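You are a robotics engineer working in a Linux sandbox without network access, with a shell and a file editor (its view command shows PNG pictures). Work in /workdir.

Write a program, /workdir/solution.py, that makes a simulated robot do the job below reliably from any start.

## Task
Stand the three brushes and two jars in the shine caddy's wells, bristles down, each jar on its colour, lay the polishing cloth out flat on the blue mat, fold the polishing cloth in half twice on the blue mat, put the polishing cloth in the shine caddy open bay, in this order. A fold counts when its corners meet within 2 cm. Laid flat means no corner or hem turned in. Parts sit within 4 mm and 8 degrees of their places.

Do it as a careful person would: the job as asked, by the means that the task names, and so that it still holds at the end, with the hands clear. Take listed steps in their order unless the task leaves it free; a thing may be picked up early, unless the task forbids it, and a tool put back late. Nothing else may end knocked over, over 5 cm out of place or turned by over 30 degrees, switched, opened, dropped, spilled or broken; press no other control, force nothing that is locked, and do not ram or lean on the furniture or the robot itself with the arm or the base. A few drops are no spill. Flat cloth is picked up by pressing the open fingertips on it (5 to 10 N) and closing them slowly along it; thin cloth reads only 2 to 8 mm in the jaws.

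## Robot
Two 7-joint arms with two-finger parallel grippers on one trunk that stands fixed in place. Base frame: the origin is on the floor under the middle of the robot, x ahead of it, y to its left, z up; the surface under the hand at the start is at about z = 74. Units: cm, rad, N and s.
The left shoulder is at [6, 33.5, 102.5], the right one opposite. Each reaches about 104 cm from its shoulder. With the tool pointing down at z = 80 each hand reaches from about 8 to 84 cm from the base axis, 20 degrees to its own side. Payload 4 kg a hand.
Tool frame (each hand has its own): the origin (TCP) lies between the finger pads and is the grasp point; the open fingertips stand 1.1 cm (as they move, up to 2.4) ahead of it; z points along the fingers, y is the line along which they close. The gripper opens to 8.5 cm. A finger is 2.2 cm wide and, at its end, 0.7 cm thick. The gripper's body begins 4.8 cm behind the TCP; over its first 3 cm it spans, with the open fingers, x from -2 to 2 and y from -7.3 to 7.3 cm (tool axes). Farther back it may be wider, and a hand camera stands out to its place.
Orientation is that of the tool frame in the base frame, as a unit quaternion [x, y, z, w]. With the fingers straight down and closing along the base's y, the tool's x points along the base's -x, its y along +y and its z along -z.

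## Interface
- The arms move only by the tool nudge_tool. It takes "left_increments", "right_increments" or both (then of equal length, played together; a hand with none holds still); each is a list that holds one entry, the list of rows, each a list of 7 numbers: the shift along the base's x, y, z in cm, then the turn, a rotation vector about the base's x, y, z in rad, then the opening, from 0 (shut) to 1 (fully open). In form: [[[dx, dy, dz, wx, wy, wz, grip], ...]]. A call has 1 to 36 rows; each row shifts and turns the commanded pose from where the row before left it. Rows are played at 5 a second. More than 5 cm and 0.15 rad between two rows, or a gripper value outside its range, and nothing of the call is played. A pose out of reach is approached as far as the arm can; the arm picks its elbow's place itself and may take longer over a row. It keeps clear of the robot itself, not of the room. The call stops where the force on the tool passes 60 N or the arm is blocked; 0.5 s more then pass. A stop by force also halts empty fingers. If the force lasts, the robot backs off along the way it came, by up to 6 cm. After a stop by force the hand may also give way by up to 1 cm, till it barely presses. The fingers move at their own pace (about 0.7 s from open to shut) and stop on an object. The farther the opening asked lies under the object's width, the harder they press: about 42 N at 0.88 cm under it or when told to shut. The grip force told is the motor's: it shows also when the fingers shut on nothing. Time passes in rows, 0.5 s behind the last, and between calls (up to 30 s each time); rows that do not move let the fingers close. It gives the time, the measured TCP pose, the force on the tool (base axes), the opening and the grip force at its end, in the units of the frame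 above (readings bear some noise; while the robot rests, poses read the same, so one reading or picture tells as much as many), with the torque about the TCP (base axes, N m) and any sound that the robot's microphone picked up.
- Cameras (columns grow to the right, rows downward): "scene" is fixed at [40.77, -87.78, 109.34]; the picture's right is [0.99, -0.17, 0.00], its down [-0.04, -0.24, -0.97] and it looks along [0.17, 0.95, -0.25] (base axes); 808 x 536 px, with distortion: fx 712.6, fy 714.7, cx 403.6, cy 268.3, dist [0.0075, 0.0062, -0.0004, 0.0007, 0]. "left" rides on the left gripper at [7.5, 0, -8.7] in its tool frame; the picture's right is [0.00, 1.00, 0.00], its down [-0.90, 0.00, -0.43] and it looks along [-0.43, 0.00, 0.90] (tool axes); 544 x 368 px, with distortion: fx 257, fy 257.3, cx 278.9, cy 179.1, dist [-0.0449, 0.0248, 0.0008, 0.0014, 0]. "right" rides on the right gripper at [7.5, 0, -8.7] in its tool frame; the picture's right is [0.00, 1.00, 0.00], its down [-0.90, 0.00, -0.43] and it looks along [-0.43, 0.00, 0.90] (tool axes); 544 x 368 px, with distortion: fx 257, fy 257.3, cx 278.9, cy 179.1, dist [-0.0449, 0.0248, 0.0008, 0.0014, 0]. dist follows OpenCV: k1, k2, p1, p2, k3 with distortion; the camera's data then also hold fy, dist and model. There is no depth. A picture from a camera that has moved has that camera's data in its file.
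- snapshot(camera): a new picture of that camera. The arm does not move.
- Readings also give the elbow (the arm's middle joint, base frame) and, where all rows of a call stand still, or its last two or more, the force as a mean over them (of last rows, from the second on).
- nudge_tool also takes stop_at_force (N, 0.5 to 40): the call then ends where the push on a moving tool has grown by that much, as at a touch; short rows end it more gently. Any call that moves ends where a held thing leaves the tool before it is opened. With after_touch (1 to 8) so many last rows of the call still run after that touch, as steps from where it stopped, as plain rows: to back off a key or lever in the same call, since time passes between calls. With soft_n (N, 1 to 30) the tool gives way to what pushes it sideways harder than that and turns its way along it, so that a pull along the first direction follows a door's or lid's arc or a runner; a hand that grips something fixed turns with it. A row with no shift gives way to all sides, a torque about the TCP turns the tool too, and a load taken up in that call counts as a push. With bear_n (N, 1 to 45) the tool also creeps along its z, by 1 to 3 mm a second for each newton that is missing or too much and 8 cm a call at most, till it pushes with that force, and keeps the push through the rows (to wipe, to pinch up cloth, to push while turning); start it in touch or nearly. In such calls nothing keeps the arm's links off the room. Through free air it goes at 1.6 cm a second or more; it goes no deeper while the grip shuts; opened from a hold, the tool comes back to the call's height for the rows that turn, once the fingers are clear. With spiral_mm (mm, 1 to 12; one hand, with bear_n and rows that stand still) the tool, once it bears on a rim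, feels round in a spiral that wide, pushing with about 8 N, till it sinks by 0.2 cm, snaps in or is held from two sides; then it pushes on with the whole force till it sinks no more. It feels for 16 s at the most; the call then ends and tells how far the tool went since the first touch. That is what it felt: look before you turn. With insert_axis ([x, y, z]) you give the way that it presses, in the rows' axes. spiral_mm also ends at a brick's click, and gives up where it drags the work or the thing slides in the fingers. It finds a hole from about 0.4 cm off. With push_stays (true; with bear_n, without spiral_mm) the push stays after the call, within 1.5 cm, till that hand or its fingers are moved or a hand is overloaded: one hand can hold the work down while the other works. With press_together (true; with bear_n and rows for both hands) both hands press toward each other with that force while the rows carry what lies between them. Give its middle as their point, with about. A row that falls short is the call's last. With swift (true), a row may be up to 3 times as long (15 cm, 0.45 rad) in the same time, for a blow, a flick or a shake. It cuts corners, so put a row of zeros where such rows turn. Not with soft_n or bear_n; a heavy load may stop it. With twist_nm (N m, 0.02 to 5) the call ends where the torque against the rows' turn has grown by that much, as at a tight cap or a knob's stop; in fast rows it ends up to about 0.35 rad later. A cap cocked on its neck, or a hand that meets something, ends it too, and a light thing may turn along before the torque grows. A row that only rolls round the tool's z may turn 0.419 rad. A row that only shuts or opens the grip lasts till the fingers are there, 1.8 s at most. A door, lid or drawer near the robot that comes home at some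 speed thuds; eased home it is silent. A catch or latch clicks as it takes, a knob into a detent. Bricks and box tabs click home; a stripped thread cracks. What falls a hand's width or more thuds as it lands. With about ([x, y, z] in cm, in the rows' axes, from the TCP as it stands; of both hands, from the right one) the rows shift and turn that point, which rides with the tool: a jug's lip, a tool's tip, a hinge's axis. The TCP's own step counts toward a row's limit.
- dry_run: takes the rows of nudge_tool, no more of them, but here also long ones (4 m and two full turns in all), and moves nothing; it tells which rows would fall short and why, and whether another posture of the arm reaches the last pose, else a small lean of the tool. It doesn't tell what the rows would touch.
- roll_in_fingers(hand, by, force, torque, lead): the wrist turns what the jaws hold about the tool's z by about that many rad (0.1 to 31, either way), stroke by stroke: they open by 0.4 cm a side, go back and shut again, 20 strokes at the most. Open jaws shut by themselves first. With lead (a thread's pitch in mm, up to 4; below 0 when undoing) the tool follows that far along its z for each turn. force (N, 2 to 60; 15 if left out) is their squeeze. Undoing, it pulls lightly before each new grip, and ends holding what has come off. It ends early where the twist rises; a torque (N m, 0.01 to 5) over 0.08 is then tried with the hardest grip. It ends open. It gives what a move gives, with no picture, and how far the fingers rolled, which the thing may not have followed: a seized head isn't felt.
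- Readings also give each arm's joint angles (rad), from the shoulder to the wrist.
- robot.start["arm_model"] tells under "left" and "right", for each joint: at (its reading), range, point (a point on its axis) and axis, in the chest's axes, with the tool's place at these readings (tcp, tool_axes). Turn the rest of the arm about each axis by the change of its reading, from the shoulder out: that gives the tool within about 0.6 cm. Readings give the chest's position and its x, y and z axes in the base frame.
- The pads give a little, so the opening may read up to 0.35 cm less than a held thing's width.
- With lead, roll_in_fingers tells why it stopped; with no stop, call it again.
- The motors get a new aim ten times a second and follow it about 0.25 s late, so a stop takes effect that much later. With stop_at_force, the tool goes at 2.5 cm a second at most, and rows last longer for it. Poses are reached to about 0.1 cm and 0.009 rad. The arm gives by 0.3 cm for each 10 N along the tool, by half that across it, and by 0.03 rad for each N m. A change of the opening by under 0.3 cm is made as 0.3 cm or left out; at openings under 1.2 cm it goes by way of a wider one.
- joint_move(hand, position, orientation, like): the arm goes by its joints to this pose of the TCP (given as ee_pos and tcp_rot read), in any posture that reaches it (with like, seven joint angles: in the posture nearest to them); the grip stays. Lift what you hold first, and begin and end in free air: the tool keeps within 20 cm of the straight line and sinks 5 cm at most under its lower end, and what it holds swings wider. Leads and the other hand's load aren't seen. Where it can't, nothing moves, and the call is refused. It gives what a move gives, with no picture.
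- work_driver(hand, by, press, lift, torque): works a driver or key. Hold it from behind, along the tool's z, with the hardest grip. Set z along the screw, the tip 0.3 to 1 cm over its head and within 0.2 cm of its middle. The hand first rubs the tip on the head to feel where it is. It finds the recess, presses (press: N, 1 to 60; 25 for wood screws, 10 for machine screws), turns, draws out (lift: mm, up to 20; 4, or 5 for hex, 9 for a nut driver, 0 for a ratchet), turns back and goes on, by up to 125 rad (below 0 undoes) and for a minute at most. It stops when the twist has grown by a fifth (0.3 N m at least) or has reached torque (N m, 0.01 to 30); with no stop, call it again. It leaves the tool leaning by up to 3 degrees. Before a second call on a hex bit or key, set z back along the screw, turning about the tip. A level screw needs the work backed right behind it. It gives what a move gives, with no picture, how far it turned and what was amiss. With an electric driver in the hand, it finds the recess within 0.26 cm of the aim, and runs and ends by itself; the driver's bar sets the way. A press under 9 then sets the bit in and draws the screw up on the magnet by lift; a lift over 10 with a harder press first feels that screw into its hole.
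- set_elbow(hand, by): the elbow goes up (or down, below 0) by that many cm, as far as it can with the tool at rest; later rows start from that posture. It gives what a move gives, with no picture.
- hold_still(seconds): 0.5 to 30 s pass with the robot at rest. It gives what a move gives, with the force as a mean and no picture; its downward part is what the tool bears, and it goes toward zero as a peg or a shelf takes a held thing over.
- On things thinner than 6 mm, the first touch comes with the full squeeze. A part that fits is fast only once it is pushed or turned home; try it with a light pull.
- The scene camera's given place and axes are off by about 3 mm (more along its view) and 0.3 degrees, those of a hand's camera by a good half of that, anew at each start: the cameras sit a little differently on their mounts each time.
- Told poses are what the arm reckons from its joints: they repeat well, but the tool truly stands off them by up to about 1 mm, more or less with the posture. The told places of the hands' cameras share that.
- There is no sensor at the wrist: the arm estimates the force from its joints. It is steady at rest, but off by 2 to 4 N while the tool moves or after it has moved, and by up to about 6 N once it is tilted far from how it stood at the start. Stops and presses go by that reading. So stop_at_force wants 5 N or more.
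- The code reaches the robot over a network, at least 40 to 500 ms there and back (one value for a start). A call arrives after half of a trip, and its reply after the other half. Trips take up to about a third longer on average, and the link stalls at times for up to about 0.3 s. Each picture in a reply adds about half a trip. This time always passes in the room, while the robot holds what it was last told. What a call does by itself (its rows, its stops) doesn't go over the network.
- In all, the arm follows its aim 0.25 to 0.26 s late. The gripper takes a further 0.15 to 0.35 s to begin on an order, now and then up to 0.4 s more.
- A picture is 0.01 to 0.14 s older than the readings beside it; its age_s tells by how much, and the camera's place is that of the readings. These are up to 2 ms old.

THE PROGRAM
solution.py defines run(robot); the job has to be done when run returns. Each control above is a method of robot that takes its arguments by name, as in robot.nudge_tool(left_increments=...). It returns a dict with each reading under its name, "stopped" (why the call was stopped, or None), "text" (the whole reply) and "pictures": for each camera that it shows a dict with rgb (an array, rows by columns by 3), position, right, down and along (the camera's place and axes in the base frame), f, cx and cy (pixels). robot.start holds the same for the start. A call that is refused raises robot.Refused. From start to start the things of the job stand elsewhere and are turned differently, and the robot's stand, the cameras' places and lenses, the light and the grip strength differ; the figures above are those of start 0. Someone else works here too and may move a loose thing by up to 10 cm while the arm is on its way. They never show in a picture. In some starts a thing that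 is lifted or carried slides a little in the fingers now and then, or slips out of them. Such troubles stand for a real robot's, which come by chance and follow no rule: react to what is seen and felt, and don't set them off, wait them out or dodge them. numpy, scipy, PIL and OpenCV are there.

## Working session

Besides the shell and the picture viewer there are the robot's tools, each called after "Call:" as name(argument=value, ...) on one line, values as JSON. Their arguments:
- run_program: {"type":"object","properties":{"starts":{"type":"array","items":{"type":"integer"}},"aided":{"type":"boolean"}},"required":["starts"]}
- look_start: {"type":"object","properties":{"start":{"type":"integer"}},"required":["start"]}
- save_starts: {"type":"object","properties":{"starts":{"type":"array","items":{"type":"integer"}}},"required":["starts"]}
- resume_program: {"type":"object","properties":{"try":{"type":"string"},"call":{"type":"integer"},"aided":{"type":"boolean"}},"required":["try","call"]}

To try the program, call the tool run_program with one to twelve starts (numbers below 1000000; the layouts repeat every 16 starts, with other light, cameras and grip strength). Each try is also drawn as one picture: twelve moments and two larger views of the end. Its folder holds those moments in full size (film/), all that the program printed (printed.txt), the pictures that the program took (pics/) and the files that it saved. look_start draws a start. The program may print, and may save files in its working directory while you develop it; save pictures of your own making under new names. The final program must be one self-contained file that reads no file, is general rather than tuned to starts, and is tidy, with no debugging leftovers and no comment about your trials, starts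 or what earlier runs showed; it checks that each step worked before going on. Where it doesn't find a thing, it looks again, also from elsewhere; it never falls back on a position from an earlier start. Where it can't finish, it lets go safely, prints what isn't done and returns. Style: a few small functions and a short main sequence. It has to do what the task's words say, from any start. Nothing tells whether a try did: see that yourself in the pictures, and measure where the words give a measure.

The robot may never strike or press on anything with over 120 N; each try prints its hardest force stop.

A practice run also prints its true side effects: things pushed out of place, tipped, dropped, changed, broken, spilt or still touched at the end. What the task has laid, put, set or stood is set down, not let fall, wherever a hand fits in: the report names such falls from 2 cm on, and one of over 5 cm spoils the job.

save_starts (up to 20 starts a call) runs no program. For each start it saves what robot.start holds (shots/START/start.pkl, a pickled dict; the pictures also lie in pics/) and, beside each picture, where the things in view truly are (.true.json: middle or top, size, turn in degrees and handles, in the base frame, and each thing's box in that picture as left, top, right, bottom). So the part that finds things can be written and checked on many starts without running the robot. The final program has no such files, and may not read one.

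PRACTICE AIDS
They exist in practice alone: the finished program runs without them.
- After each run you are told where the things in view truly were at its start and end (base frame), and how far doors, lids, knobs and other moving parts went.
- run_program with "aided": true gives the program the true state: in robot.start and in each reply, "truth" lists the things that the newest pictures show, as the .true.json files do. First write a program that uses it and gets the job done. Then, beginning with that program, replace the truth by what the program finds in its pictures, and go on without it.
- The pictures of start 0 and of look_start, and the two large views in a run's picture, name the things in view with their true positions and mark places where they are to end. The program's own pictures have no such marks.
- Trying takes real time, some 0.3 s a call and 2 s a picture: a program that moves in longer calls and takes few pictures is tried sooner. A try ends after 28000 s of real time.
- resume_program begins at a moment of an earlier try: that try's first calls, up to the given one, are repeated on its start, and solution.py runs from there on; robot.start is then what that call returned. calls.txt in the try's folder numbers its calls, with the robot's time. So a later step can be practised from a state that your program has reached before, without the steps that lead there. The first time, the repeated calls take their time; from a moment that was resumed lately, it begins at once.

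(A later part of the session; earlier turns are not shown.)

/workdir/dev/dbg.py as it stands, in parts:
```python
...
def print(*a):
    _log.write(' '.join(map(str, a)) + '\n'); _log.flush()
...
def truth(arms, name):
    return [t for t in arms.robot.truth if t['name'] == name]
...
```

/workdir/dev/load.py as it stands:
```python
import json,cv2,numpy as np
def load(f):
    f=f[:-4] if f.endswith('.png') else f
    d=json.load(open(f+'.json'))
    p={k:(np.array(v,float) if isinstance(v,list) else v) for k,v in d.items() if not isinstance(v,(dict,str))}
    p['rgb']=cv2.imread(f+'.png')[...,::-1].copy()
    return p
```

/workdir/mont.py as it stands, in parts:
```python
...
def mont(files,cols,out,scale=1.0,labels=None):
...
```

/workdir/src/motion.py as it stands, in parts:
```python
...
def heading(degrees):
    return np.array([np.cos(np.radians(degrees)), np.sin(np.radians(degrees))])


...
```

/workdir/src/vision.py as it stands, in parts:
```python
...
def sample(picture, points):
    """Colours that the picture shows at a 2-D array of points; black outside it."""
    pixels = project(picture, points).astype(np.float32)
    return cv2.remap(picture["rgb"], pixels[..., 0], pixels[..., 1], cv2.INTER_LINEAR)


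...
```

Call:
run_program(starts=[0,1,9,15,3,4,5,6], aided=true)

```text
start 0: the program ran to its end; ended at 12 s after 9 calls; force stops 0; side effects: none; picture: runs/031_start0/film.png
truly, at the start (base frame, cm): black cream jar middle [62.6, -14.1, 77.1], turned -7.0 degrees; brown cream jar middle [54.9, -13.1, 77.1], turned -7.0 degrees; dauber brush middle [69.2, -14.7, 78.8], turned -98.0 degrees; dauber brush middle [68.2, -22.6, 78.7], turned -98.0 degrees; shine brush middle [57.7, -21.2, 76.9], turned -7.0 degrees; polishing cloth middle [77.4, 1.1, 76.0], its own corners [[69.3, 7.5, 74.2], [68.4, -2.6, 74.2], [84.4, -0.2, 74.3], [81.9, 13.2, 74.5]], 34% lying open; blue mat top [70.8, 3.0, 74.1], turned -90.0 degrees; shine caddy open bay top [61.3, -17.6, 74.9], turned -7.0 degrees; navy cream jar middle [57.3, 26.3, 76.1], turned -90.0 degrees; thumb nut middle [55.8, -41.2, 74.7], turned -90.0 degrees; suede brush middle [68.3, 26.3, 76.0], turned -2.0 degrees; thumb nut middle [62.0, -41.2, 74.7], turned -90.0 degrees; spacer middle [55.8, -46.8, 75.7], turned -90.0 degrees; spacer middle [62.0, -46.8, 75.7], turned -90.0 degrees; thumb nut middle [68.2, -41.2, 74.7], turned -90.0 degrees; shine caddy middle [67.9, -18.5, 75.5], turned -7.0 degrees
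truly, at the end (base frame, cm): black cream jar middle [62.6, -14.1, 77.1], turned -7.0 degrees; brown cream jar middle [54.9, -13.1, 77.1], turned -7.0 degrees; dauber brush middle [69.2, -14.7, 78.8], turned -98.0 degrees; dauber brush middle [68.2, -22.6, 78.7], turned -98.0 degrees; shine brush middle [57.7, -21.2, 76.9], turned -7.0 degrees; polishing cloth middle [77.4, 1.1, 76.0], its own corners [[69.3, 7.5, 74.2], [68.4, -2.6, 74.2], [84.4, -0.2, 74.3], [81.9, 13.2, 74.5]], 34% lying open; blue mat top [70.8, 3.0, 74.1], turned -90.0 degrees; shine caddy open bay top [61.3, -17.6, 74.9], turned -7.0 degrees; shine caddy middle [67.9, -18.5, 75.5], turned -7.0 degrees; thumb nut middle [55.8, -41.2, 74.7], turned -90.0 degrees; thumb nut middle [62.0, -41.2, 74.7], turned -90.0 degrees; brown carton back bottom flap middle [57.9, 44.0, 75.2], turned to 0.0 degrees (shut 90.0, open 0.0); brown carton right bottom flap middle [58.3, 40.5, 74.5], turned to -0.0 degrees (shut 90.0, open 0.0); navy cream jar middle [57.3, 26.3, 76.1], turned -90.0 degrees; thumb nut middle [68.2, -41.2, 74.7], turned -90.0 degrees; brown carton back wall middle [67.3, 44.0, 75.2], turned to 178.0 degrees (shut 90.0, open 0.0)
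truly, parts that move: brown carton back bottom flap turns from 90 (shut) to 0 (open) degrees: 0 at the start, 0 to 0 on the way, 0 at the end; brown carton right bottom flap turns from 90 (shut) to 0 (open) degrees: -0 at the start, -0 to -0 on the way, -0 at the end; brown carton back wall turns from 90 (shut) to 0 (open) degrees: 178 at the start, 178 to 178 on the way, 178 at the end; brown carton right wall turns from 90 (shut) to 0 (open) degrees: 2 at the start, 2 to 2 on the way, 2 at the end

start 1: the program ran to its end; ended at 13 s after 9 calls; force stops 0; side effects: none; picture: runs/031_start1/film.png
truly, at the start (base frame, cm): black cream jar middle [61.8, -17.3, 77.0], turned 4.0 degrees; brown cream jar middle [54.1, -17.8, 77.0], turned 4.0 degrees; dauber brush middle [68.4, -16.5, 78.8], turned -86.0 degrees; dauber brush middle [69.0, -24.5, 78.7], turned -86.0 degrees; shine brush middle [58.4, -25.2, 76.9], turned 4.0 degrees; polishing cloth middle [77.4, 1.1, 76.0], its own corners [[69.3, 7.5, 74.2], [68.4, -2.7, 74.2], [84.4, -0.3, 74.3], [81.9, 13.1, 74.5]], 34% lying open; blue mat top [70.8, 3.0, 74.1], turned -90.0 degrees; shine caddy open bay top [61.3, -21.0, 74.9], turned 4.0 degrees; navy cream jar middle [57.3, 26.3, 76.1], turned -90.0 degrees; suede brush middle [68.3, 26.3, 76.0], turned -2.0 degrees; thumb nut middle [55.8, -41.2, 74.7], turned -90.0 degrees; thumb nut middle [62.0, -41.2, 74.7], turned -90.0 degrees; shine caddy middle [67.9, -20.5, 75.5], turned 4.0 degrees; spacer middle [55.8, -46.8, 75.7], turned -90.0 degrees; brown carton right bottom flap middle [58.3, 40.5, 74.5], turned to -0.0 degrees (shut 90.0, open 0.0); spacer middle [62.0, -46.8, 75.7], turned -90.0 degrees
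truly, at the end (base frame, cm): black cream jar middle [61.8, -17.3, 77.0], turned 4.0 degrees; brown cream jar middle [54.1, -17.8, 77.0], turned 4.0 degrees; dauber brush middle [68.4, -16.5, 78.8], turned -86.0 degrees; dauber brush middle [69.0, -24.5, 78.7], turned -86.0 degrees; shine brush middle [58.4, -25.2, 76.9], turned 4.0 degrees; polishing cloth middle [77.4, 1.1, 76.0], its own corners [[69.3, 7.5, 74.2], [68.4, -2.7, 74.2], [84.4, -0.3, 74.3], [81.9, 13.1, 74.5]], 34% lying open; blue mat top [70.8, 3.0, 74.1], turned -90.0 degrees; shine caddy open bay top [61.3, -21.0, 74.9], turned 4.0 degrees; shine caddy middle [67.9, -20.5, 75.5], turned 4.0 degrees; thumb nut middle [55.8, -41.2, 74.7], turned -90.0 degrees; thumb nut middle [62.0, -41.2, 74.7], turned -90.0 degrees; thumb nut middle [68.2, -41.2, 74.7], turned -90.0 degrees; spacer middle [55.8, -46.8, 75.7], turned -90.0 degrees; spacer middle [62.0, -46.8, 75.7], turned -90.0 degrees; brown carton back bottom flap middle [57.9, 44.0, 75.2], turned to 0.0 degrees (shut 90.0, open 0.0); brown carton right bottom flap middle [58.3, 40.5, 74.5], turned to -0.0 degrees (shut 90.0, open 0.0)
truly, parts that move: brown carton right bottom flap turns from 90 (shut) to 0 (open) degrees: -0 at the start, -0 to -0 on the way, -0 at the end; brown carton back bottom flap turns from 90 (shut) to 0 (open) degrees: 0 at the start, 0 to 0 on the way, 0 at the end; brown carton back wall turns from 90 (shut) to 0 (open) degrees: 178 at the start, 178 to 178 on the way, 178 at the end; brown carton right wall turns from 90 (shut) to 0 (open) degrees: 2 at the start, 2 to 2 on the way, 2 at the end

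start 9: the program ran to its end; ended at 13 s after 9 calls; force stops 0; side effects: none; picture: runs/031_start9/film.png
truly, at the start (base frame, cm): black cream jar middle [66.8, -18.6, 77.0], turned -15.0 degrees; brown cream jar middle [59.3, -16.6, 77.0], turned -15.0 degrees; dauber brush middle [73.3, -20.0, 78.8], turned -105.0 degrees; dauber brush middle [71.3, -27.7, 78.7], turned -105.0 degrees; shine brush middle [61.0, -25.0, 76.9], turned -15.0 degrees; polishing cloth middle [73.9, 4.0, 76.1], its own corners [[68.5, 11.6, 74.2], [65.8, 1.8, 74.2], [81.5, 3.1, 74.2], [76.9, 14.6, 74.2]], 28% lying open; blue mat top [70.8, 3.0, 74.1], turned -90.0 degrees; shine caddy open bay top [65.1, -22.0, 74.9], turned -15.0 degrees; navy cream jar middle [57.3, 26.3, 76.1], turned -90.0 degrees; suede brush middle [68.3, 26.3, 76.0], turned -2.0 degrees; thumb nut middle [55.8, -41.2, 74.7], turned -90.0 degrees; thumb nut middle [62.0, -41.2, 74.7], turned -90.0 degrees; spacer middle [55.8, -46.8, 75.7], turned -90.0 degrees; spacer middle [62.0, -46.8, 75.7], turned -90.0 degrees; brown carton right bottom flap middle [58.3, 40.5, 74.5], turned to -0.0 degrees (shut 90.0, open 0.0); thumb nut middle [68.2, -41.2, 74.7], turned -90.0 degrees
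truly, at the end (base frame, cm): black cream jar middle [66.8, -18.6, 77.0], turned -15.0 degrees; brown cream jar middle [59.3, -16.6, 77.0], turned -15.0 degrees; dauber brush middle [73.3, -20.0, 78.8], turned -105.0 degrees; dauber brush middle [71.3, -27.7, 78.7], turned -105.0 degrees; shine brush middle [61.0, -25.0, 76.9], turned -15.0 degrees; polishing cloth middle [73.9, 4.0, 76.1], its own corners [[68.5, 11.6, 74.2], [65.8, 1.8, 74.2], [81.5, 3.1, 74.2], [76.9, 14.6, 74.2]], 28% lying open; blue mat top [70.8, 3.0, 74.1], turned -90.0 degrees; shine caddy open bay top [65.1, -22.0, 74.9], turned -15.0 degrees; shine caddy middle [71.5, -23.6, 75.5], turned -15.0 degrees; thumb nut middle [62.0, -41.2, 74.7], turned -90.0 degrees; thumb nut middle [55.8, -41.2, 74.7], turned -90.0 degrees; thumb nut middle [68.2, -41.2, 74.7], turned -90.0 degrees; thumb nut middle [74.4, -41.2, 74.7], turned -90.0 degrees; brown carton back bottom flap middle [57.9, 44.0, 75.2], turned to 0.0 degrees (shut 90.0, open 0.0); spacer middle [62.0, -46.8, 75.7], turned -90.0 degrees; spacer middle [55.8, -46.8, 75.7], turned -90.0 degrees
truly, parts that move: brown carton right bottom flap turns from 90 (shut) to 0 (open) degrees: -0 at the start, -0 to -0 on the way, -0 at the end; brown carton back bottom flap turns from 90 (shut) to 0 (open) degrees: 0 at the start, 0 to 0 on the way, 0 at the end; brown carton back wall turns from 90 (shut) to 0 (open) degrees: 178 at the start, 178 to 178 on the way, 178 at the end; brown carton right wall turns from 90 (shut) to 0 (open) degrees: 2 at the start, 2 to 2 on the way, 2 at the end

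start 15: the program ran to its end; ended at 12 s after 9 calls; force stops 0; side effects: none; picture: runs/031_start15/film.png
truly, at the start (base frame, cm): black cream jar middle [61.5, -15.1, 76.9], turned 1.0 degrees; brown cream jar middle [53.7, -15.2, 76.9], turned 1.0 degrees; dauber brush middle [68.1, -14.7, 78.7], turned -89.0 degrees; dauber brush middle [68.2, -22.7, 78.7], turned -89.0 degrees; shine brush middle [57.6, -22.9, 76.8], turned 1.0 degrees; polishing cloth middle [78.5, 10.7, 76.2], its own corners [[72.7, 20.0, 74.2], [69.5, 11.9, 74.2], [85.2, 9.8, 74.2], [86.9, 18.0, 74.9]], 27% lying open; blue mat top [70.8, 13.0, 74.1], turned -90.0 degrees; shine caddy open bay top [60.7, -18.8, 74.8], turned 1.0 degrees; thumb nut middle [55.8, -31.2, 74.7], turned -90.0 degrees; spacer middle [55.8, -36.8, 75.7], turned -90.0 degrees; thumb nut middle [62.0, -31.2, 74.7], turned -90.0 degrees; spacer middle [62.0, -36.8, 75.7], turned -90.0 degrees; thumb nut middle [68.2, -31.2, 74.7], turned -90.0 degrees; shine caddy middle [67.4, -18.7, 75.4], turned 1.0 degrees; spacer middle [68.2, -36.8, 75.7], turned -90.0 degrees; sole brush middle [56.3, -46.5, 76.0], turned -88.0 degrees
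truly, at the end (base frame, cm): black cream jar middle [61.5, -15.1, 76.9], turned 1.0 degrees; brown cream jar middle [53.7, -15.2, 76.9], turned 1.0 degrees; dauber brush middle [68.1, -14.7, 78.7], turned -89.0 degrees; dauber brush middle [68.2, -22.7, 78.7], turned -89.0 degrees; shine brush middle [57.6, -22.9, 76.8], turned 1.0 degrees; polishing cloth middle [78.5, 10.7, 76.2], its own corners [[72.7, 20.0, 74.2], [69.5, 11.9, 74.2], [85.2, 9.8, 74.2], [86.9, 18.0, 74.9]], 27% lying open; blue mat top [70.8, 13.0, 74.1], turned -90.0 degrees; shine caddy open bay top [60.7, -18.8, 74.8], turned 1.0 degrees; thumb nut middle [55.8, -31.2, 74.7], turned -90.0 degrees; thumb nut middle [62.0, -31.2, 74.7], turned -90.0 degrees; shine caddy middle [67.4, -18.7, 75.4], turned 1.0 degrees; spacer middle [55.8, -36.8, 75.7], turned -90.0 degrees; thumb nut middle [68.2, -31.2, 74.7], turned -90.0 degrees; spacer middle [62.0, -36.8, 75.7], turned -90.0 degrees; spacer middle [68.2, -36.8, 75.7], turned -90.0 degrees; thumb nut middle [74.4, -31.2, 74.7], turned -90.0 degrees

start 3: the program ran to its end; ended at 13 s after 9 calls; force stops 0; side effects: none; picture: runs/031_start3/film.png
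truly, at the start (base frame, cm): black cream jar middle [65.2, -13.6, 76.9], turned 0.0 degrees; brown cream jar middle [57.4, -13.6, 76.9], turned 0.0 degrees; dauber brush middle [71.8, -13.3, 78.7], turned -90.0 degrees; dauber brush middle [71.8, -21.3, 78.7], turned -90.0 degrees; shine brush middle [61.2, -21.3, 76.8], turned 0.0 degrees; polishing cloth middle [71.5, 10.3, 76.3], its own corners [[63.7, 17.2, 74.2], [62.8, 7.3, 74.3], [78.8, 11.3, 74.2], [73.8, 19.6, 74.5]], 27% lying open; blue mat top [70.8, 13.0, 74.1], turned -90.0 degrees; shine caddy open bay top [64.3, -17.3, 74.8], turned 0.0 degrees; navy cream jar middle [57.3, 36.3, 76.1], turned -90.0 degrees; thumb nut middle [55.8, -31.2, 74.7], turned -90.0 degrees; spacer middle [55.8, -36.8, 75.7], turned -90.0 degrees; suede brush middle [68.3, 36.3, 76.0], turned -2.0 degrees; thumb nut middle [62.0, -31.2, 74.7], turned -90.0 degrees; spacer middle [62.0, -36.8, 75.7], turned -90.0 degrees; thumb nut middle [68.2, -31.2, 74.7], turned -90.0 degrees; spacer middle [68.2, -36.8, 75.7], turned -90.0 degrees
truly, at the end (base frame, cm): black cream jar middle [65.2, -13.6, 76.9], turned 0.0 degrees; brown cream jar middle [57.4, -13.6, 76.9], turned 0.0 degrees; dauber brush middle [71.8, -13.3, 78.7], turned -90.0 degrees; dauber brush middle [71.8, -21.3, 78.7], turned -90.0 degrees; shine brush middle [61.2, -21.3, 76.8], turned 0.0 degrees; polishing cloth middle [71.5, 10.3, 76.3], its own corners [[63.7, 17.2, 74.2], [62.8, 7.3, 74.3], [78.8, 11.3, 74.2], [73.8, 19.6, 74.5]], 27% lying open; blue mat top [70.8, 13.0, 74.1], turned -90.0 degrees; shine caddy open bay top [64.3, -17.3, 74.8], turned 0.0 degrees; thumb nut middle [55.8, -31.2, 74.7], turned -90.0 degrees; thumb nut middle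 [62.0, -31.2, 74.7], turned -90.0 degrees; shine caddy middle [71.0, -17.3, 75.4], turned 0.0 degrees; thumb nut middle [68.2, -31.2, 74.7], turned -90.0 degrees; spacer middle [55.8, -36.8, 75.7], turned -90.0 degrees; spacer middle [62.0, -36.8, 75.7], turned -90.0 degrees; thumb nut middle [74.4, -31.2, 74.7], turned -90.0 degrees; spacer middle [68.2, -36.8, 75.7], turned -90.0 degrees

start 4: the program ran to its end; ended at 13 s after 9 calls; force stops 0; side effects: none; picture: runs/031_start4/film.png
truly, at the start (base frame, cm): black cream jar middle [65.2, -13.6, 76.9], turned 0.0 degrees; brown cream jar middle [57.4, -13.6, 76.9], turned 0.0 degrees; dauber brush middle [71.8, -13.3, 78.7], turned -90.0 degrees; dauber brush middle [71.8, -21.3, 78.7], turned -90.0 degrees; shine brush middle [61.2, -21.3, 76.8], turned 0.0 degrees; polishing cloth middle [77.2, 4.6, 76.1], its own corners [[70.2, 12.6, 77.3], [68.8, 5.5, 74.2], [83.0, 1.4, 74.2], [86.7, 10.8, 76.1]], 25% lying open; blue mat top [70.8, 13.0, 74.1], turned -90.0 degrees; shine caddy open bay top [64.3, -17.3, 74.8], turned 0.0 degrees; thumb nut middle [55.8, -31.2, 74.7], turned -90.0 degrees; spacer middle [55.8, -36.8, 75.7], turned -90.0 degrees; thumb nut middle [62.0, -31.2, 74.7], turned -90.0 degrees; spacer middle [62.0, -36.8, 75.7], turned -90.0 degrees; thumb nut middle [68.2, -31.2, 74.7], turned -90.0 degrees; spacer middle [68.2, -36.8, 75.7], turned -90.0 degrees; sole brush middle [56.3, -46.5, 76.0], turned -88.0 degrees; sole brush middle [62.5, -46.5, 76.0], turned -91.0 degrees
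truly, at the end (base frame, cm): black cream jar middle [65.2, -13.6, 76.9], turned 0.0 degrees; brown cream jar middle [57.4, -13.6, 76.9], turned 0.0 degrees; dauber brush middle [71.8, -13.3, 78.7], turned -90.0 degrees; dauber brush middle [71.8, -21.3, 78.7], turned -90.0 degrees; shine brush middle [61.2, -21.3, 76.8], turned 0.0 degrees; polishing cloth middle [77.2, 4.6, 76.1], its own corners [[70.2, 12.6, 77.3], [68.8, 5.5, 74.2], [83.0, 1.4, 74.2], [86.7, 10.8, 76.1]], 25% lying open; blue mat top [70.8, 13.0, 74.1], turned -90.0 degrees; shine caddy open bay top [64.3, -17.3, 74.8], turned 0.0 degrees; thumb nut middle [55.8, -31.2, 74.7], turned -90.0 degrees; thumb nut middle [62.0, -31.2, 74.7], turned -90.0 degrees; shine caddy middle [71.0, -17.3, 75.4], turned 0.0 degrees; thumb nut middle [68.2, -31.2, 74.7], turned -90.0 degrees; spacer middle [55.8, -36.8, 75.7], turned -90.0 degrees; spacer middle [62.0, -36.8, 75.7], turned -90.0 degrees; thumb nut middle [74.4, -31.2, 74.7], turned -90.0 degrees; spacer middle [68.2, -36.8, 75.7], turned -90.0 degrees

start 5: the program ran to its end; ended at 13 s after 9 calls; force stops 0; side effects: none; picture: runs/031_start5/film.png
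truly, at the start (base frame, cm): black cream jar middle [65.2, -23.6, 76.9], turned 0.0 degrees; brown cream jar middle [57.4, -23.6, 76.9], turned 0.0 degrees; dauber brush middle [71.8, -23.3, 78.7], turned -90.0 degrees; dauber brush middle [71.8, -31.3, 78.7], turned -90.0 degrees; shine brush middle [61.2, -31.3, 76.8], turned 0.0 degrees; polishing cloth middle [78.4, 0.7, 76.0], its own corners [[69.9, 6.0, 74.2], [72.1, -4.4, 74.2], [86.4, 5.6, 74.2], [83.3, 9.1, 75.0]], 27% lying open; blue mat top [70.8, 3.0, 74.1], turned -90.0 degrees; shine caddy open bay top [64.3, -27.3, 74.8], turned 0.0 degrees; thumb nut middle [55.8, -41.2, 74.7], turned -90.0 degrees; spacer middle [55.8, -46.8, 75.7], turned -90.0 degrees; navy cream jar middle [57.3, 26.3, 76.1], turned -90.0 degrees; thumb nut middle [62.0, -41.2, 74.7], turned -90.0 degrees; spacer middle [62.0, -46.8, 75.7], turned -90.0 degrees; suede brush middle [68.3, 26.3, 76.0], turned -2.0 degrees; thumb nut middle [68.2, -41.2, 74.7], turned -90.0 degrees; sole brush middle [56.3, -56.5, 76.0], turned -88.0 degrees
truly, at the end (base frame, cm): black cream jar middle [65.2, -23.6, 76.9], turned 0.0 degrees; brown cream jar middle [57.4, -23.6, 76.9], turned 0.0 degrees; dauber brush middle [71.8, -23.3, 78.7], turned -90.0 degrees; dauber brush middle [71.8, -31.3, 78.7], turned -90.0 degrees; shine brush middle [61.2, -31.3, 76.8], turned 0.0 degrees; polishing cloth middle [78.4, 0.7, 76.0], its own corners [[69.9, 6.0, 74.2], [72.1, -4.4, 74.2], [86.4, 5.6, 74.2], [83.3, 9.1, 75.0]], 27% lying open; blue mat top [70.8, 3.0, 74.1], turned -90.0 degrees; shine caddy open bay top [64.3, -27.3, 74.8], turned 0.0 degrees; thumb nut middle [55.8, -41.2, 74.7], turned -90.0 degrees; thumb nut middle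 [62.0, -41.2, 74.7], turned -90.0 degrees; shine caddy middle [71.0, -27.3, 75.4], turned 0.0 degrees; thumb nut middle [68.2, -41.2, 74.7], turned -90.0 degrees; spacer middle [55.8, -46.8, 75.7], turned -90.0 degrees; spacer middle [62.0, -46.8, 75.7], turned -90.0 degrees; thumb nut middle [74.4, -41.2, 74.7], turned -90.0 degrees; spacer middle [68.2, -46.8, 75.7], turned -90.0 degrees
truly, parts that move: brown carton back bottom flap turns from 90 (shut) to 0 (open) degrees: 0 at the start, 0 to 0 on the way, 0 at the end; brown carton right bottom flap turns from 90 (shut) to 0 (open) degrees: -0 at the start, -0 to -0 on the way, -0 at the end; brown carton back wall turns from 90 (shut) to 0 (open) degrees: 178 at the start, 178 to 178 on the way, 178 at the end; brown carton right wall turns from 90 (shut) to 0 (open) degrees: 2 at the start, 2 to 2 on the way, 2 at the end

start 6: the program ran to its end; ended at 14 s after 9 calls; force stops 0; side effects: none; picture: runs/031_start6/film.png
truly, at the start (base frame, cm): black cream jar middle [65.2, -23.6, 76.9], turned 0.0 degrees; brown cream jar middle [57.4, -23.6, 76.9], turned 0.0 degrees; dauber brush middle [71.8, -23.3, 78.7], turned -90.0 degrees; dauber brush middle [71.8, -31.3, 78.7], turned -90.0 degrees; shine brush middle [61.2, -31.3, 76.8], turned 0.0 degrees; polishing cloth middle [78.0, -0.4, 76.1], its own corners [[69.5, 4.5, 75.7], [70.6, -4.5, 74.2], [84.8, 0.9, 74.2], [81.8, 10.4, 74.4]], 26% lying open; blue mat top [70.8, 3.0, 74.1], turned -90.0 degrees; shine caddy open bay top [64.3, -27.3, 74.8], turned 0.0 degrees; navy cream jar middle [57.3, 26.3, 76.1], turned -90.0 degrees; thumb nut middle [55.8, -41.2, 74.7], turned -90.0 degrees; spacer middle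 [55.8, -46.8, 75.7], turned -90.0 degrees; suede brush middle [68.3, 26.3, 76.0], turned -2.0 degrees; thumb nut middle [62.0, -41.2, 74.7], turned -90.0 degrees; spacer middle [62.0, -46.8, 75.7], turned -90.0 degrees; sole brush middle [56.3, -56.5, 76.0], turned -88.0 degrees; thumb nut middle [68.2, -41.2, 74.7], turned -90.0 degrees
truly, at the end (base frame, cm): black cream jar middle [65.2, -23.6, 76.9], turned 0.0 degrees; brown cream jar middle [57.4, -23.6, 76.9], turned 0.0 degrees; dauber brush middle [71.8, -23.3, 78.7], turned -90.0 degrees; dauber brush middle [71.8, -31.3, 78.7], turned -90.0 degrees; shine brush middle [61.2, -31.3, 76.8], turned 0.0 degrees; polishing cloth middle [78.0, -0.4, 76.1], its own corners [[69.5, 4.5, 75.7], [70.6, -4.5, 74.2], [84.8, 0.9, 74.2], [81.8, 10.4, 74.4]], 26% lying open; blue mat top [70.8, 3.0, 74.1], turned -90.0 degrees; shine caddy open bay top [64.3, -27.3, 74.8], turned 0.0 degrees; thumb nut middle [55.8, -41.2, 74.7], turned -90.0 degrees; thumb nut middle [62.0, -41.2, 74.7], turned -90.0 degrees; shine caddy middle [71.0, -27.3, 75.4], turned 0.0 degrees; thumb nut middle [68.2, -41.2, 74.7], turned -90.0 degrees; spacer middle [55.8, -46.8, 75.7], turned -90.0 degrees; spacer middle [62.0, -46.8, 75.7], turned -90.0 degrees; thumb nut middle [74.4, -41.2, 74.7], turned -90.0 degrees; spacer middle [68.2, -46.8, 75.7], turned -90.0 degrees
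truly, parts that move: brown carton back bottom flap turns from 90 (shut) to 0 (open) degrees: 0 at the start, 0 to 0 on the way, 0 at the end; brown carton right bottom flap turns from 90 (shut) to 0 (open) degrees: -0 at the start, -0 to -0 on the way, -0 at the end; brown carton back wall turns from 90 (shut) to 0 (open) degrees: 178 at the start, 178 to 178 on the way, 178 at the end; brown carton right wall turns from 90 (shut) to 0 (open) degrees: 2 at the start, 2 to 2 on the way, 2 at the end
```

```bash
cd /workdir && cat > dev/cad.py <<'E'
import sys,glob,os,json; sys.path[:0]=['.','dev']
exec(open('src/motion.py').read()+open('src/vision.py').read())
from load import *; from mont import *
def cases(pat='031_*'):
    for r in sorted(glob.glob('runs/'+pat)):
        T=json.load(open(r+'/truth.json')); fs=sorted(f for f in glob.glob(r+'/pics/*right.png') if '000_' not in f)
        yield r,[load(f) for f in fs],T
def get(T,name): return [x for x in T if x['name']==name]
E
python3 - <<'E'
exec(open('/workdir/dev/cad.py').read())
ims=[]
for r,P,T in cases():
    c=get(T[0],'shine caddy')[0]; m=np.array(c['centre'][:2]); yaw=c['yaw']
    u,v=np.meshgrid(np.arange(20,-20,-0.05),np.arange(11,-11,-0.05),indexing='ij')
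    pts=np.dstack([m+u[...,None]*heading(yaw)+v[...,None]*heading(yaw+90),np.full_like(u,c['centre'][2]+1.4)])
    ims.append(sample(P[1],pts)[...,::-1].copy())
mont(ims,8,'v/a.png',0.5)
r,P,T=list(cases())[3]
mont([p['rgb'][...,::-1] for p in P],2,'v/b.png',1.0)
E
```

```text
(no output)
```

View /workdir/v/a.png

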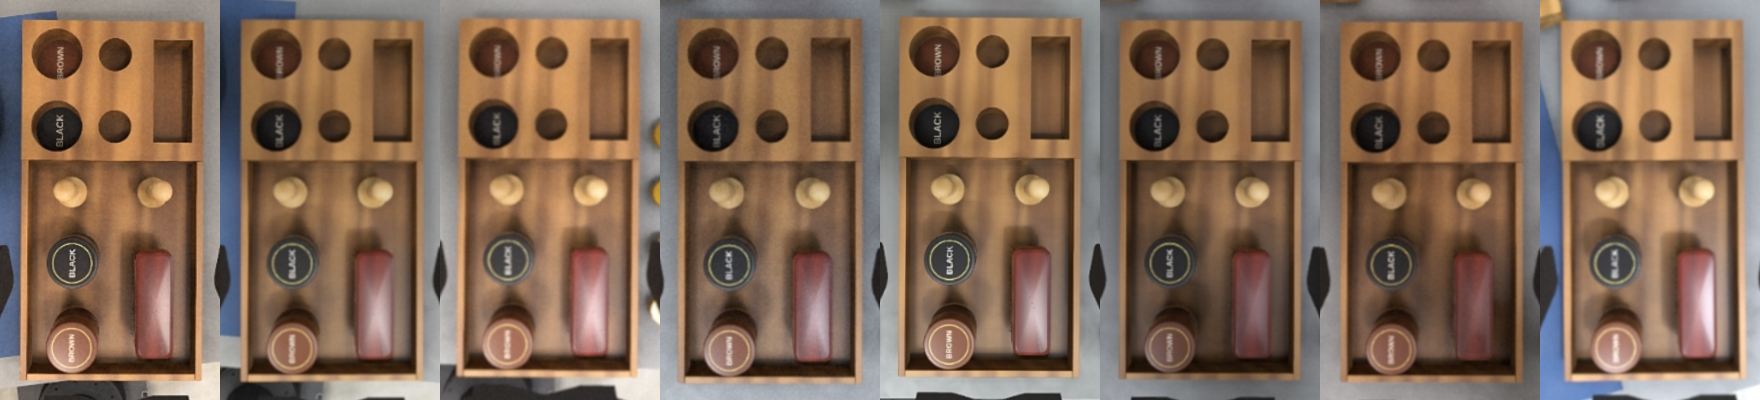

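View /workdir/v/b.png

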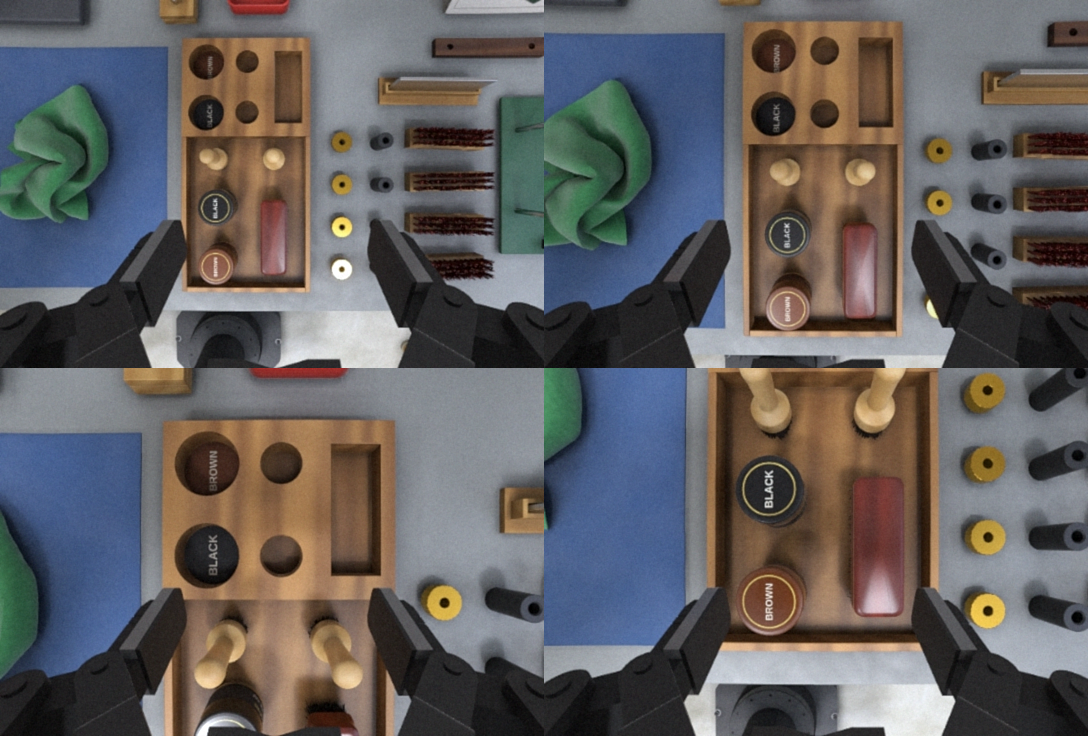

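```bash
cd /workdir && python3 - <<'E'
exec(open('/workdir/dev/cad.py').read())
np.set_printoptions(precision=2,suppress=True,linewidth=200)
def edges(p,pts,nrm,z,s=0.5):
    t=np.arange(-s,s+1e-9,0.025)
    xy=pts[:,None]+t[None,:,None]*nrm[:,None]
    rgb=np.log(sample(p,np.dstack([xy,np.full(xy.shape[:2],z)])).astype(np.float32)+10)
    rgb=cv2.GaussianBlur(rgb,(0,0),sigmaX=2,sigmaY=1)
    g=np.linalg.norm(np.gradient(rgb,axis=1),axis=2)
    return t[np.argmax(g,1)]
rows=[]
for r,P,T in cases():
    c=get(T[0],'shine caddy')[0]; m=np.array(c['centre'][:2]); yaw=c['yaw']; z=c['centre'][2]+1.4
    R=np.array([heading(yaw),heading(yaw+90)])
    def line(p,a,b,n):
        pts=np.linspace(a,b,30); n=np.array(n,float)
        return np.median(edges(p,m+pts@R,np.tile(n@R,(30,1)),z))+pts[0]@n
    p=P[2]
    L=line(p,(6,9.1),(17,9.1),(0,1)); Rr=line(p,(6,-9.1),(17,-9.1),(0,1)); F=line(p,(18,-8),(18,8),(1,0))
    off=np.array([F-18,(L+Rr)/2])
    row=[*off,L-Rr]
    for cx,cy,rad in ((7.2,5.4,2.6),(14.6,5.4,2.6),(7.2,-0.4,1.7),(14.6,-0.4,1.7)):
        q=np.array([cx,cy,rad]); ring=np.array([heading(a) for a in range(0,360,6)])
        for s in (0.5,0.3,0.2):
            d=edges(p,m+(q[:2]+q[2]*ring)@R,ring@R,z,s)
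            q=q+least_squares(lambda x:ring@x[:2]+x[2]-d,[0,0,0],loss='cauchy',f_scale=0.05).x
        row+=[*(q[:2]-off),q[2]]
    row+=[line(p,(5.8,-5),(5.8,-7.5),(1,0))-off[0],line(p,(16,-5),(16,-7.5),(1,0))-off[0],line(p,(7,-4.2),(15,-4.2),(0,1))-off[1],line(p,(7,-8.1),(15,-8.1),(0,1))-off[1]]
    p=P[1]
    F1=line(p,(18,-8),(18,8),(1,0)); row+=[F1-line(p,(-18,-8),(-18,8),(1,0)),line(p,(3.9,-7),(3.9,7),(1,0))-F1+18]
    rows.append(row); print(np.array(row))
print(np.median(rows,0))
im=cv2.imread('shots/2/pics/000_scene.png')[345:500,270:620]
cv2.imwrite('v/a.png',cv2.resize(im,None,fx=3.5,fy=3.5,interpolation=cv2.INTER_CUBIC))
E
```

```text
[ 0.   -0.25 18.2   7.42  5.6   2.54 14.65  5.55  2.54  7.38 -0.22  1.64 14.59 -0.27  1.63  5.83 16.05 -4.1  -7.97 36.02  3.99]
[ 0.   -0.11 18.27  7.37  5.6   2.52 14.62  5.57  2.52  7.36 -0.25  1.61 14.59 -0.25  1.61  5.85 16.07 -4.14 -7.99 36.05  3.95]
[ 0.06  0.11 18.02  7.55  5.58  2.47 14.69  5.51  2.47  7.51 -0.17  1.58 14.64 -0.23  1.58  5.95 16.06 -4.04 -7.85 35.83  4.06]
[ 0.1   0.05 18.55  7.17  5.71  2.56 14.52  5.71  2.56  7.17 -0.2   1.65 14.52 -0.2   1.64  5.62 16.05 -4.12 -8.1  35.75  3.8 ]
[ 0.25  0.   18.2   7.42  5.61  2.53 14.64  5.57  2.53  7.39 -0.19  1.63 14.59 -0.23  1.63  5.8  16.07 -4.05 -7.92 36.    4.  ]
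[-0.05  0.   18.15  7.43  5.62  2.5  14.63  5.59  2.51  7.42 -0.18  1.62 14.61 -0.2   1.61  5.88 16.12 -4.02 -7.92 35.95  4.  ]
[-0.15 -0.14 18.23  7.38  5.62  2.5  14.6   5.6   2.51  7.36 -0.2   1.61 14.59 -0.19  1.61  5.85 16.12 -4.06 -7.96 35.42  3.92]
[-0.02 -0.25 18.15  7.39  5.54  2.48 14.59  5.59  2.48  7.47 -0.27  1.58 14.63 -0.2   1.59  6.05 16.18 -4.08 -7.9  35.94  3.99]
[ 0.   -0.06 18.2   7.4   5.61  2.51 14.63  5.58  2.52  7.38 -0.2   1.61 14.59 -0.21  1.61  5.85 16.07 -4.07 -7.94 35.94  3.99]
```

View /workdir/v/a.png

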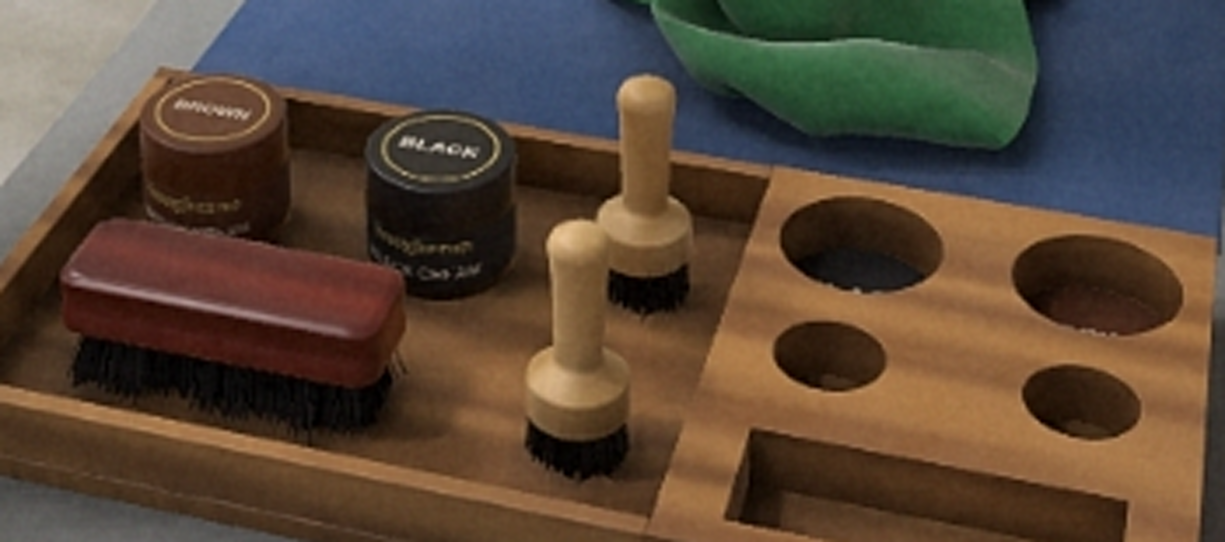

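```bash
cd /workdir && python3 - <<'E'
exec(open('/workdir/dev/cad.py').read())
np.set_printoptions(precision=2,suppress=True,linewidth=220)
ring=np.array([heading(a) for a in range(0,360,10)])
for r,P,T in cases():
    c=get(T[0],'shine caddy')[0]; m=np.array(c['centre'][:2]); yaw=c['yaw']
    R=np.array([heading(yaw),heading(yaw+90)]); p=P[1]
    def col(u,v,z,rad):
        xy=m+(np.array([u,v])+rad*ring)@R
        q=np.median(sample(p,np.dstack([xy[None],np.full((1,36),z)]))[0],0)+4
        return f'{q[0]:3.0f}/{q[1]/q[0]:.2f}/{q[2]/q[0]:.2f}'
    print('top',col(11,2.5,76.8,0.8),'floor',col(-2,-1,74.8,1),'head',col(.8,4,77.8,1.1),'knob',col(.8,-4,82.4,.3),'brush',col(-8,-4,78.8,1.2),col(-12.5,-4,78.8,0.5),'brown',col(-13.6,3.7,79,1.4),'black',col(-5.8,3.7,79,1.4),'wells',col(7.4,5.6,74.8,1.4),col(14.6,5.6,74.8,1.4))
rs=np.arange(1.4,2.7,0.05); acc=[]
for r,P,T in cases():
    j=get(T[3],'black cream jar')[0]; p=P[3]; best=None
    f=lambda q:sample(p,np.dstack([q+rs[:,None,None]*ring,np.full((len(rs),36),j['foot_top_z'][1])]))[...,1].mean(1)
    prof=max((f(np.array(j['centre'][:2])+[a,b]) for a in np.arange(-.4,.4,.04) for b in np.arange(-.4,.4,.04)),key=lambda v:v[:16].max())
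    acc.append(prof)
print(dict(zip(rs.round(2).tolist(),np.mean(acc,0).round().tolist())))
ims=[]
for r,P,T in list(cases())[:4]:
    ims.append(cv2.resize(P[3]['rgb'][0:110,180:380,::-1],None,fx=2,fy=2,interpolation=cv2.INTER_CUBIC))
    ims.append(cv2.resize(P[2]['rgb'][230:340,180:380,::-1],None,fx=2,fy=2,interpolation=cv2.INTER_CUBIC))
mont(ims,4,'v/a.png',0.8)
E
```

```text
top 195/0.71/0.45 floor 188/0.73/0.49 head 228/0.77/0.50 knob 230/0.79/0.53 brush 154/0.65/0.60 168/0.65/0.60 brown 174/0.71/0.58 black  67/0.91/0.86 wells  44/0.89/0.84  92/0.57/0.40
top 162/0.74/0.48 floor 174/0.77/0.54 head 198/0.82/0.57 knob 214/0.85/0.61 brush 148/0.70/0.67 190/0.80/0.78 brown 153/0.71/0.55 black  64/0.97/0.91 wells  33/0.97/0.94  72/0.61/0.43
top 204/0.73/0.46 floor 206/0.75/0.54 head 231/0.80/0.55 knob 257/0.90/0.70 brush 180/0.71/0.71 223/0.79/0.79 brown 188/0.73/0.64 black  81/0.94/0.88 wells  39/0.92/0.92  89/0.60/0.43
top 162/0.74/0.49 floor 170/0.78/0.57 head 180/0.81/0.57 knob 214/0.86/0.66 brush 140/0.74/0.74 180/0.83/0.86 brown 162/0.79/0.67 black  59/0.99/1.01 wells  30/0.98/1.05  66/0.64/0.48
top 181/0.75/0.49 floor 176/0.77/0.54 head 210/0.83/0.58 knob 240/0.90/0.68 brush 154/0.81/0.81 187/0.84/0.84 brown 168/0.77/0.63 black  65/0.99/0.98 wells  36/0.99/0.96  85/0.62/0.44
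top 162/0.74/0.49 floor 154/0.77/0.55 head 178/0.81/0.56 knob 224/0.86/0.65 brush 124/0.68/0.69 112/0.69/0.69 brown 108/0.73/0.64 black  47/1.00/1.03 wells  32/0.97/0.98  69/0.64/0.46
top 166/0.71/0.46 floor 148/0.71/0.48 head 166/0.77/0.51 knob 220/0.81/0.58 brush 119/0.60/0.58 112/0.64/0.61 brown 140/0.70/0.54 black  53/0.94/0.87 wells  32/0.91/0.91  72/0.61/0.43
top 202/0.76/0.54 floor 204/0.78/0.59 head 220/0.84/0.61 knob 246/0.86/0.65 brush 166/0.72/0.73 183/0.71/0.72 brown 204/0.81/0.67 black  88/0.98/0.93 wells  44/0.98/1.02  97/0.62/0.47
{1.4: 39.0, 1.45: 39.0, 1.5: 39.0, 1.55: 39.0, 1.6: 40.0, 1.65: 47.0, 1.7: 73.0, 1.75: 117.0, 1.8: 146.0, 1.85: 127.0, 1.9: 82.0, 1.95: 52.0, 2.0: 41.0, 2.05: 40.0, 2.1: 42.0, 2.15: 44.0, 2.2: 46.0, 2.25: 49.0, 2.3: 53.0, 2.35: 59.0, 2.4: 64.0, 2.45: 68.0, 2.5: 71.0, 2.55: 71.0, 2.6: 71.0, 2.65: 70.0, 2.7: 69.0}
```

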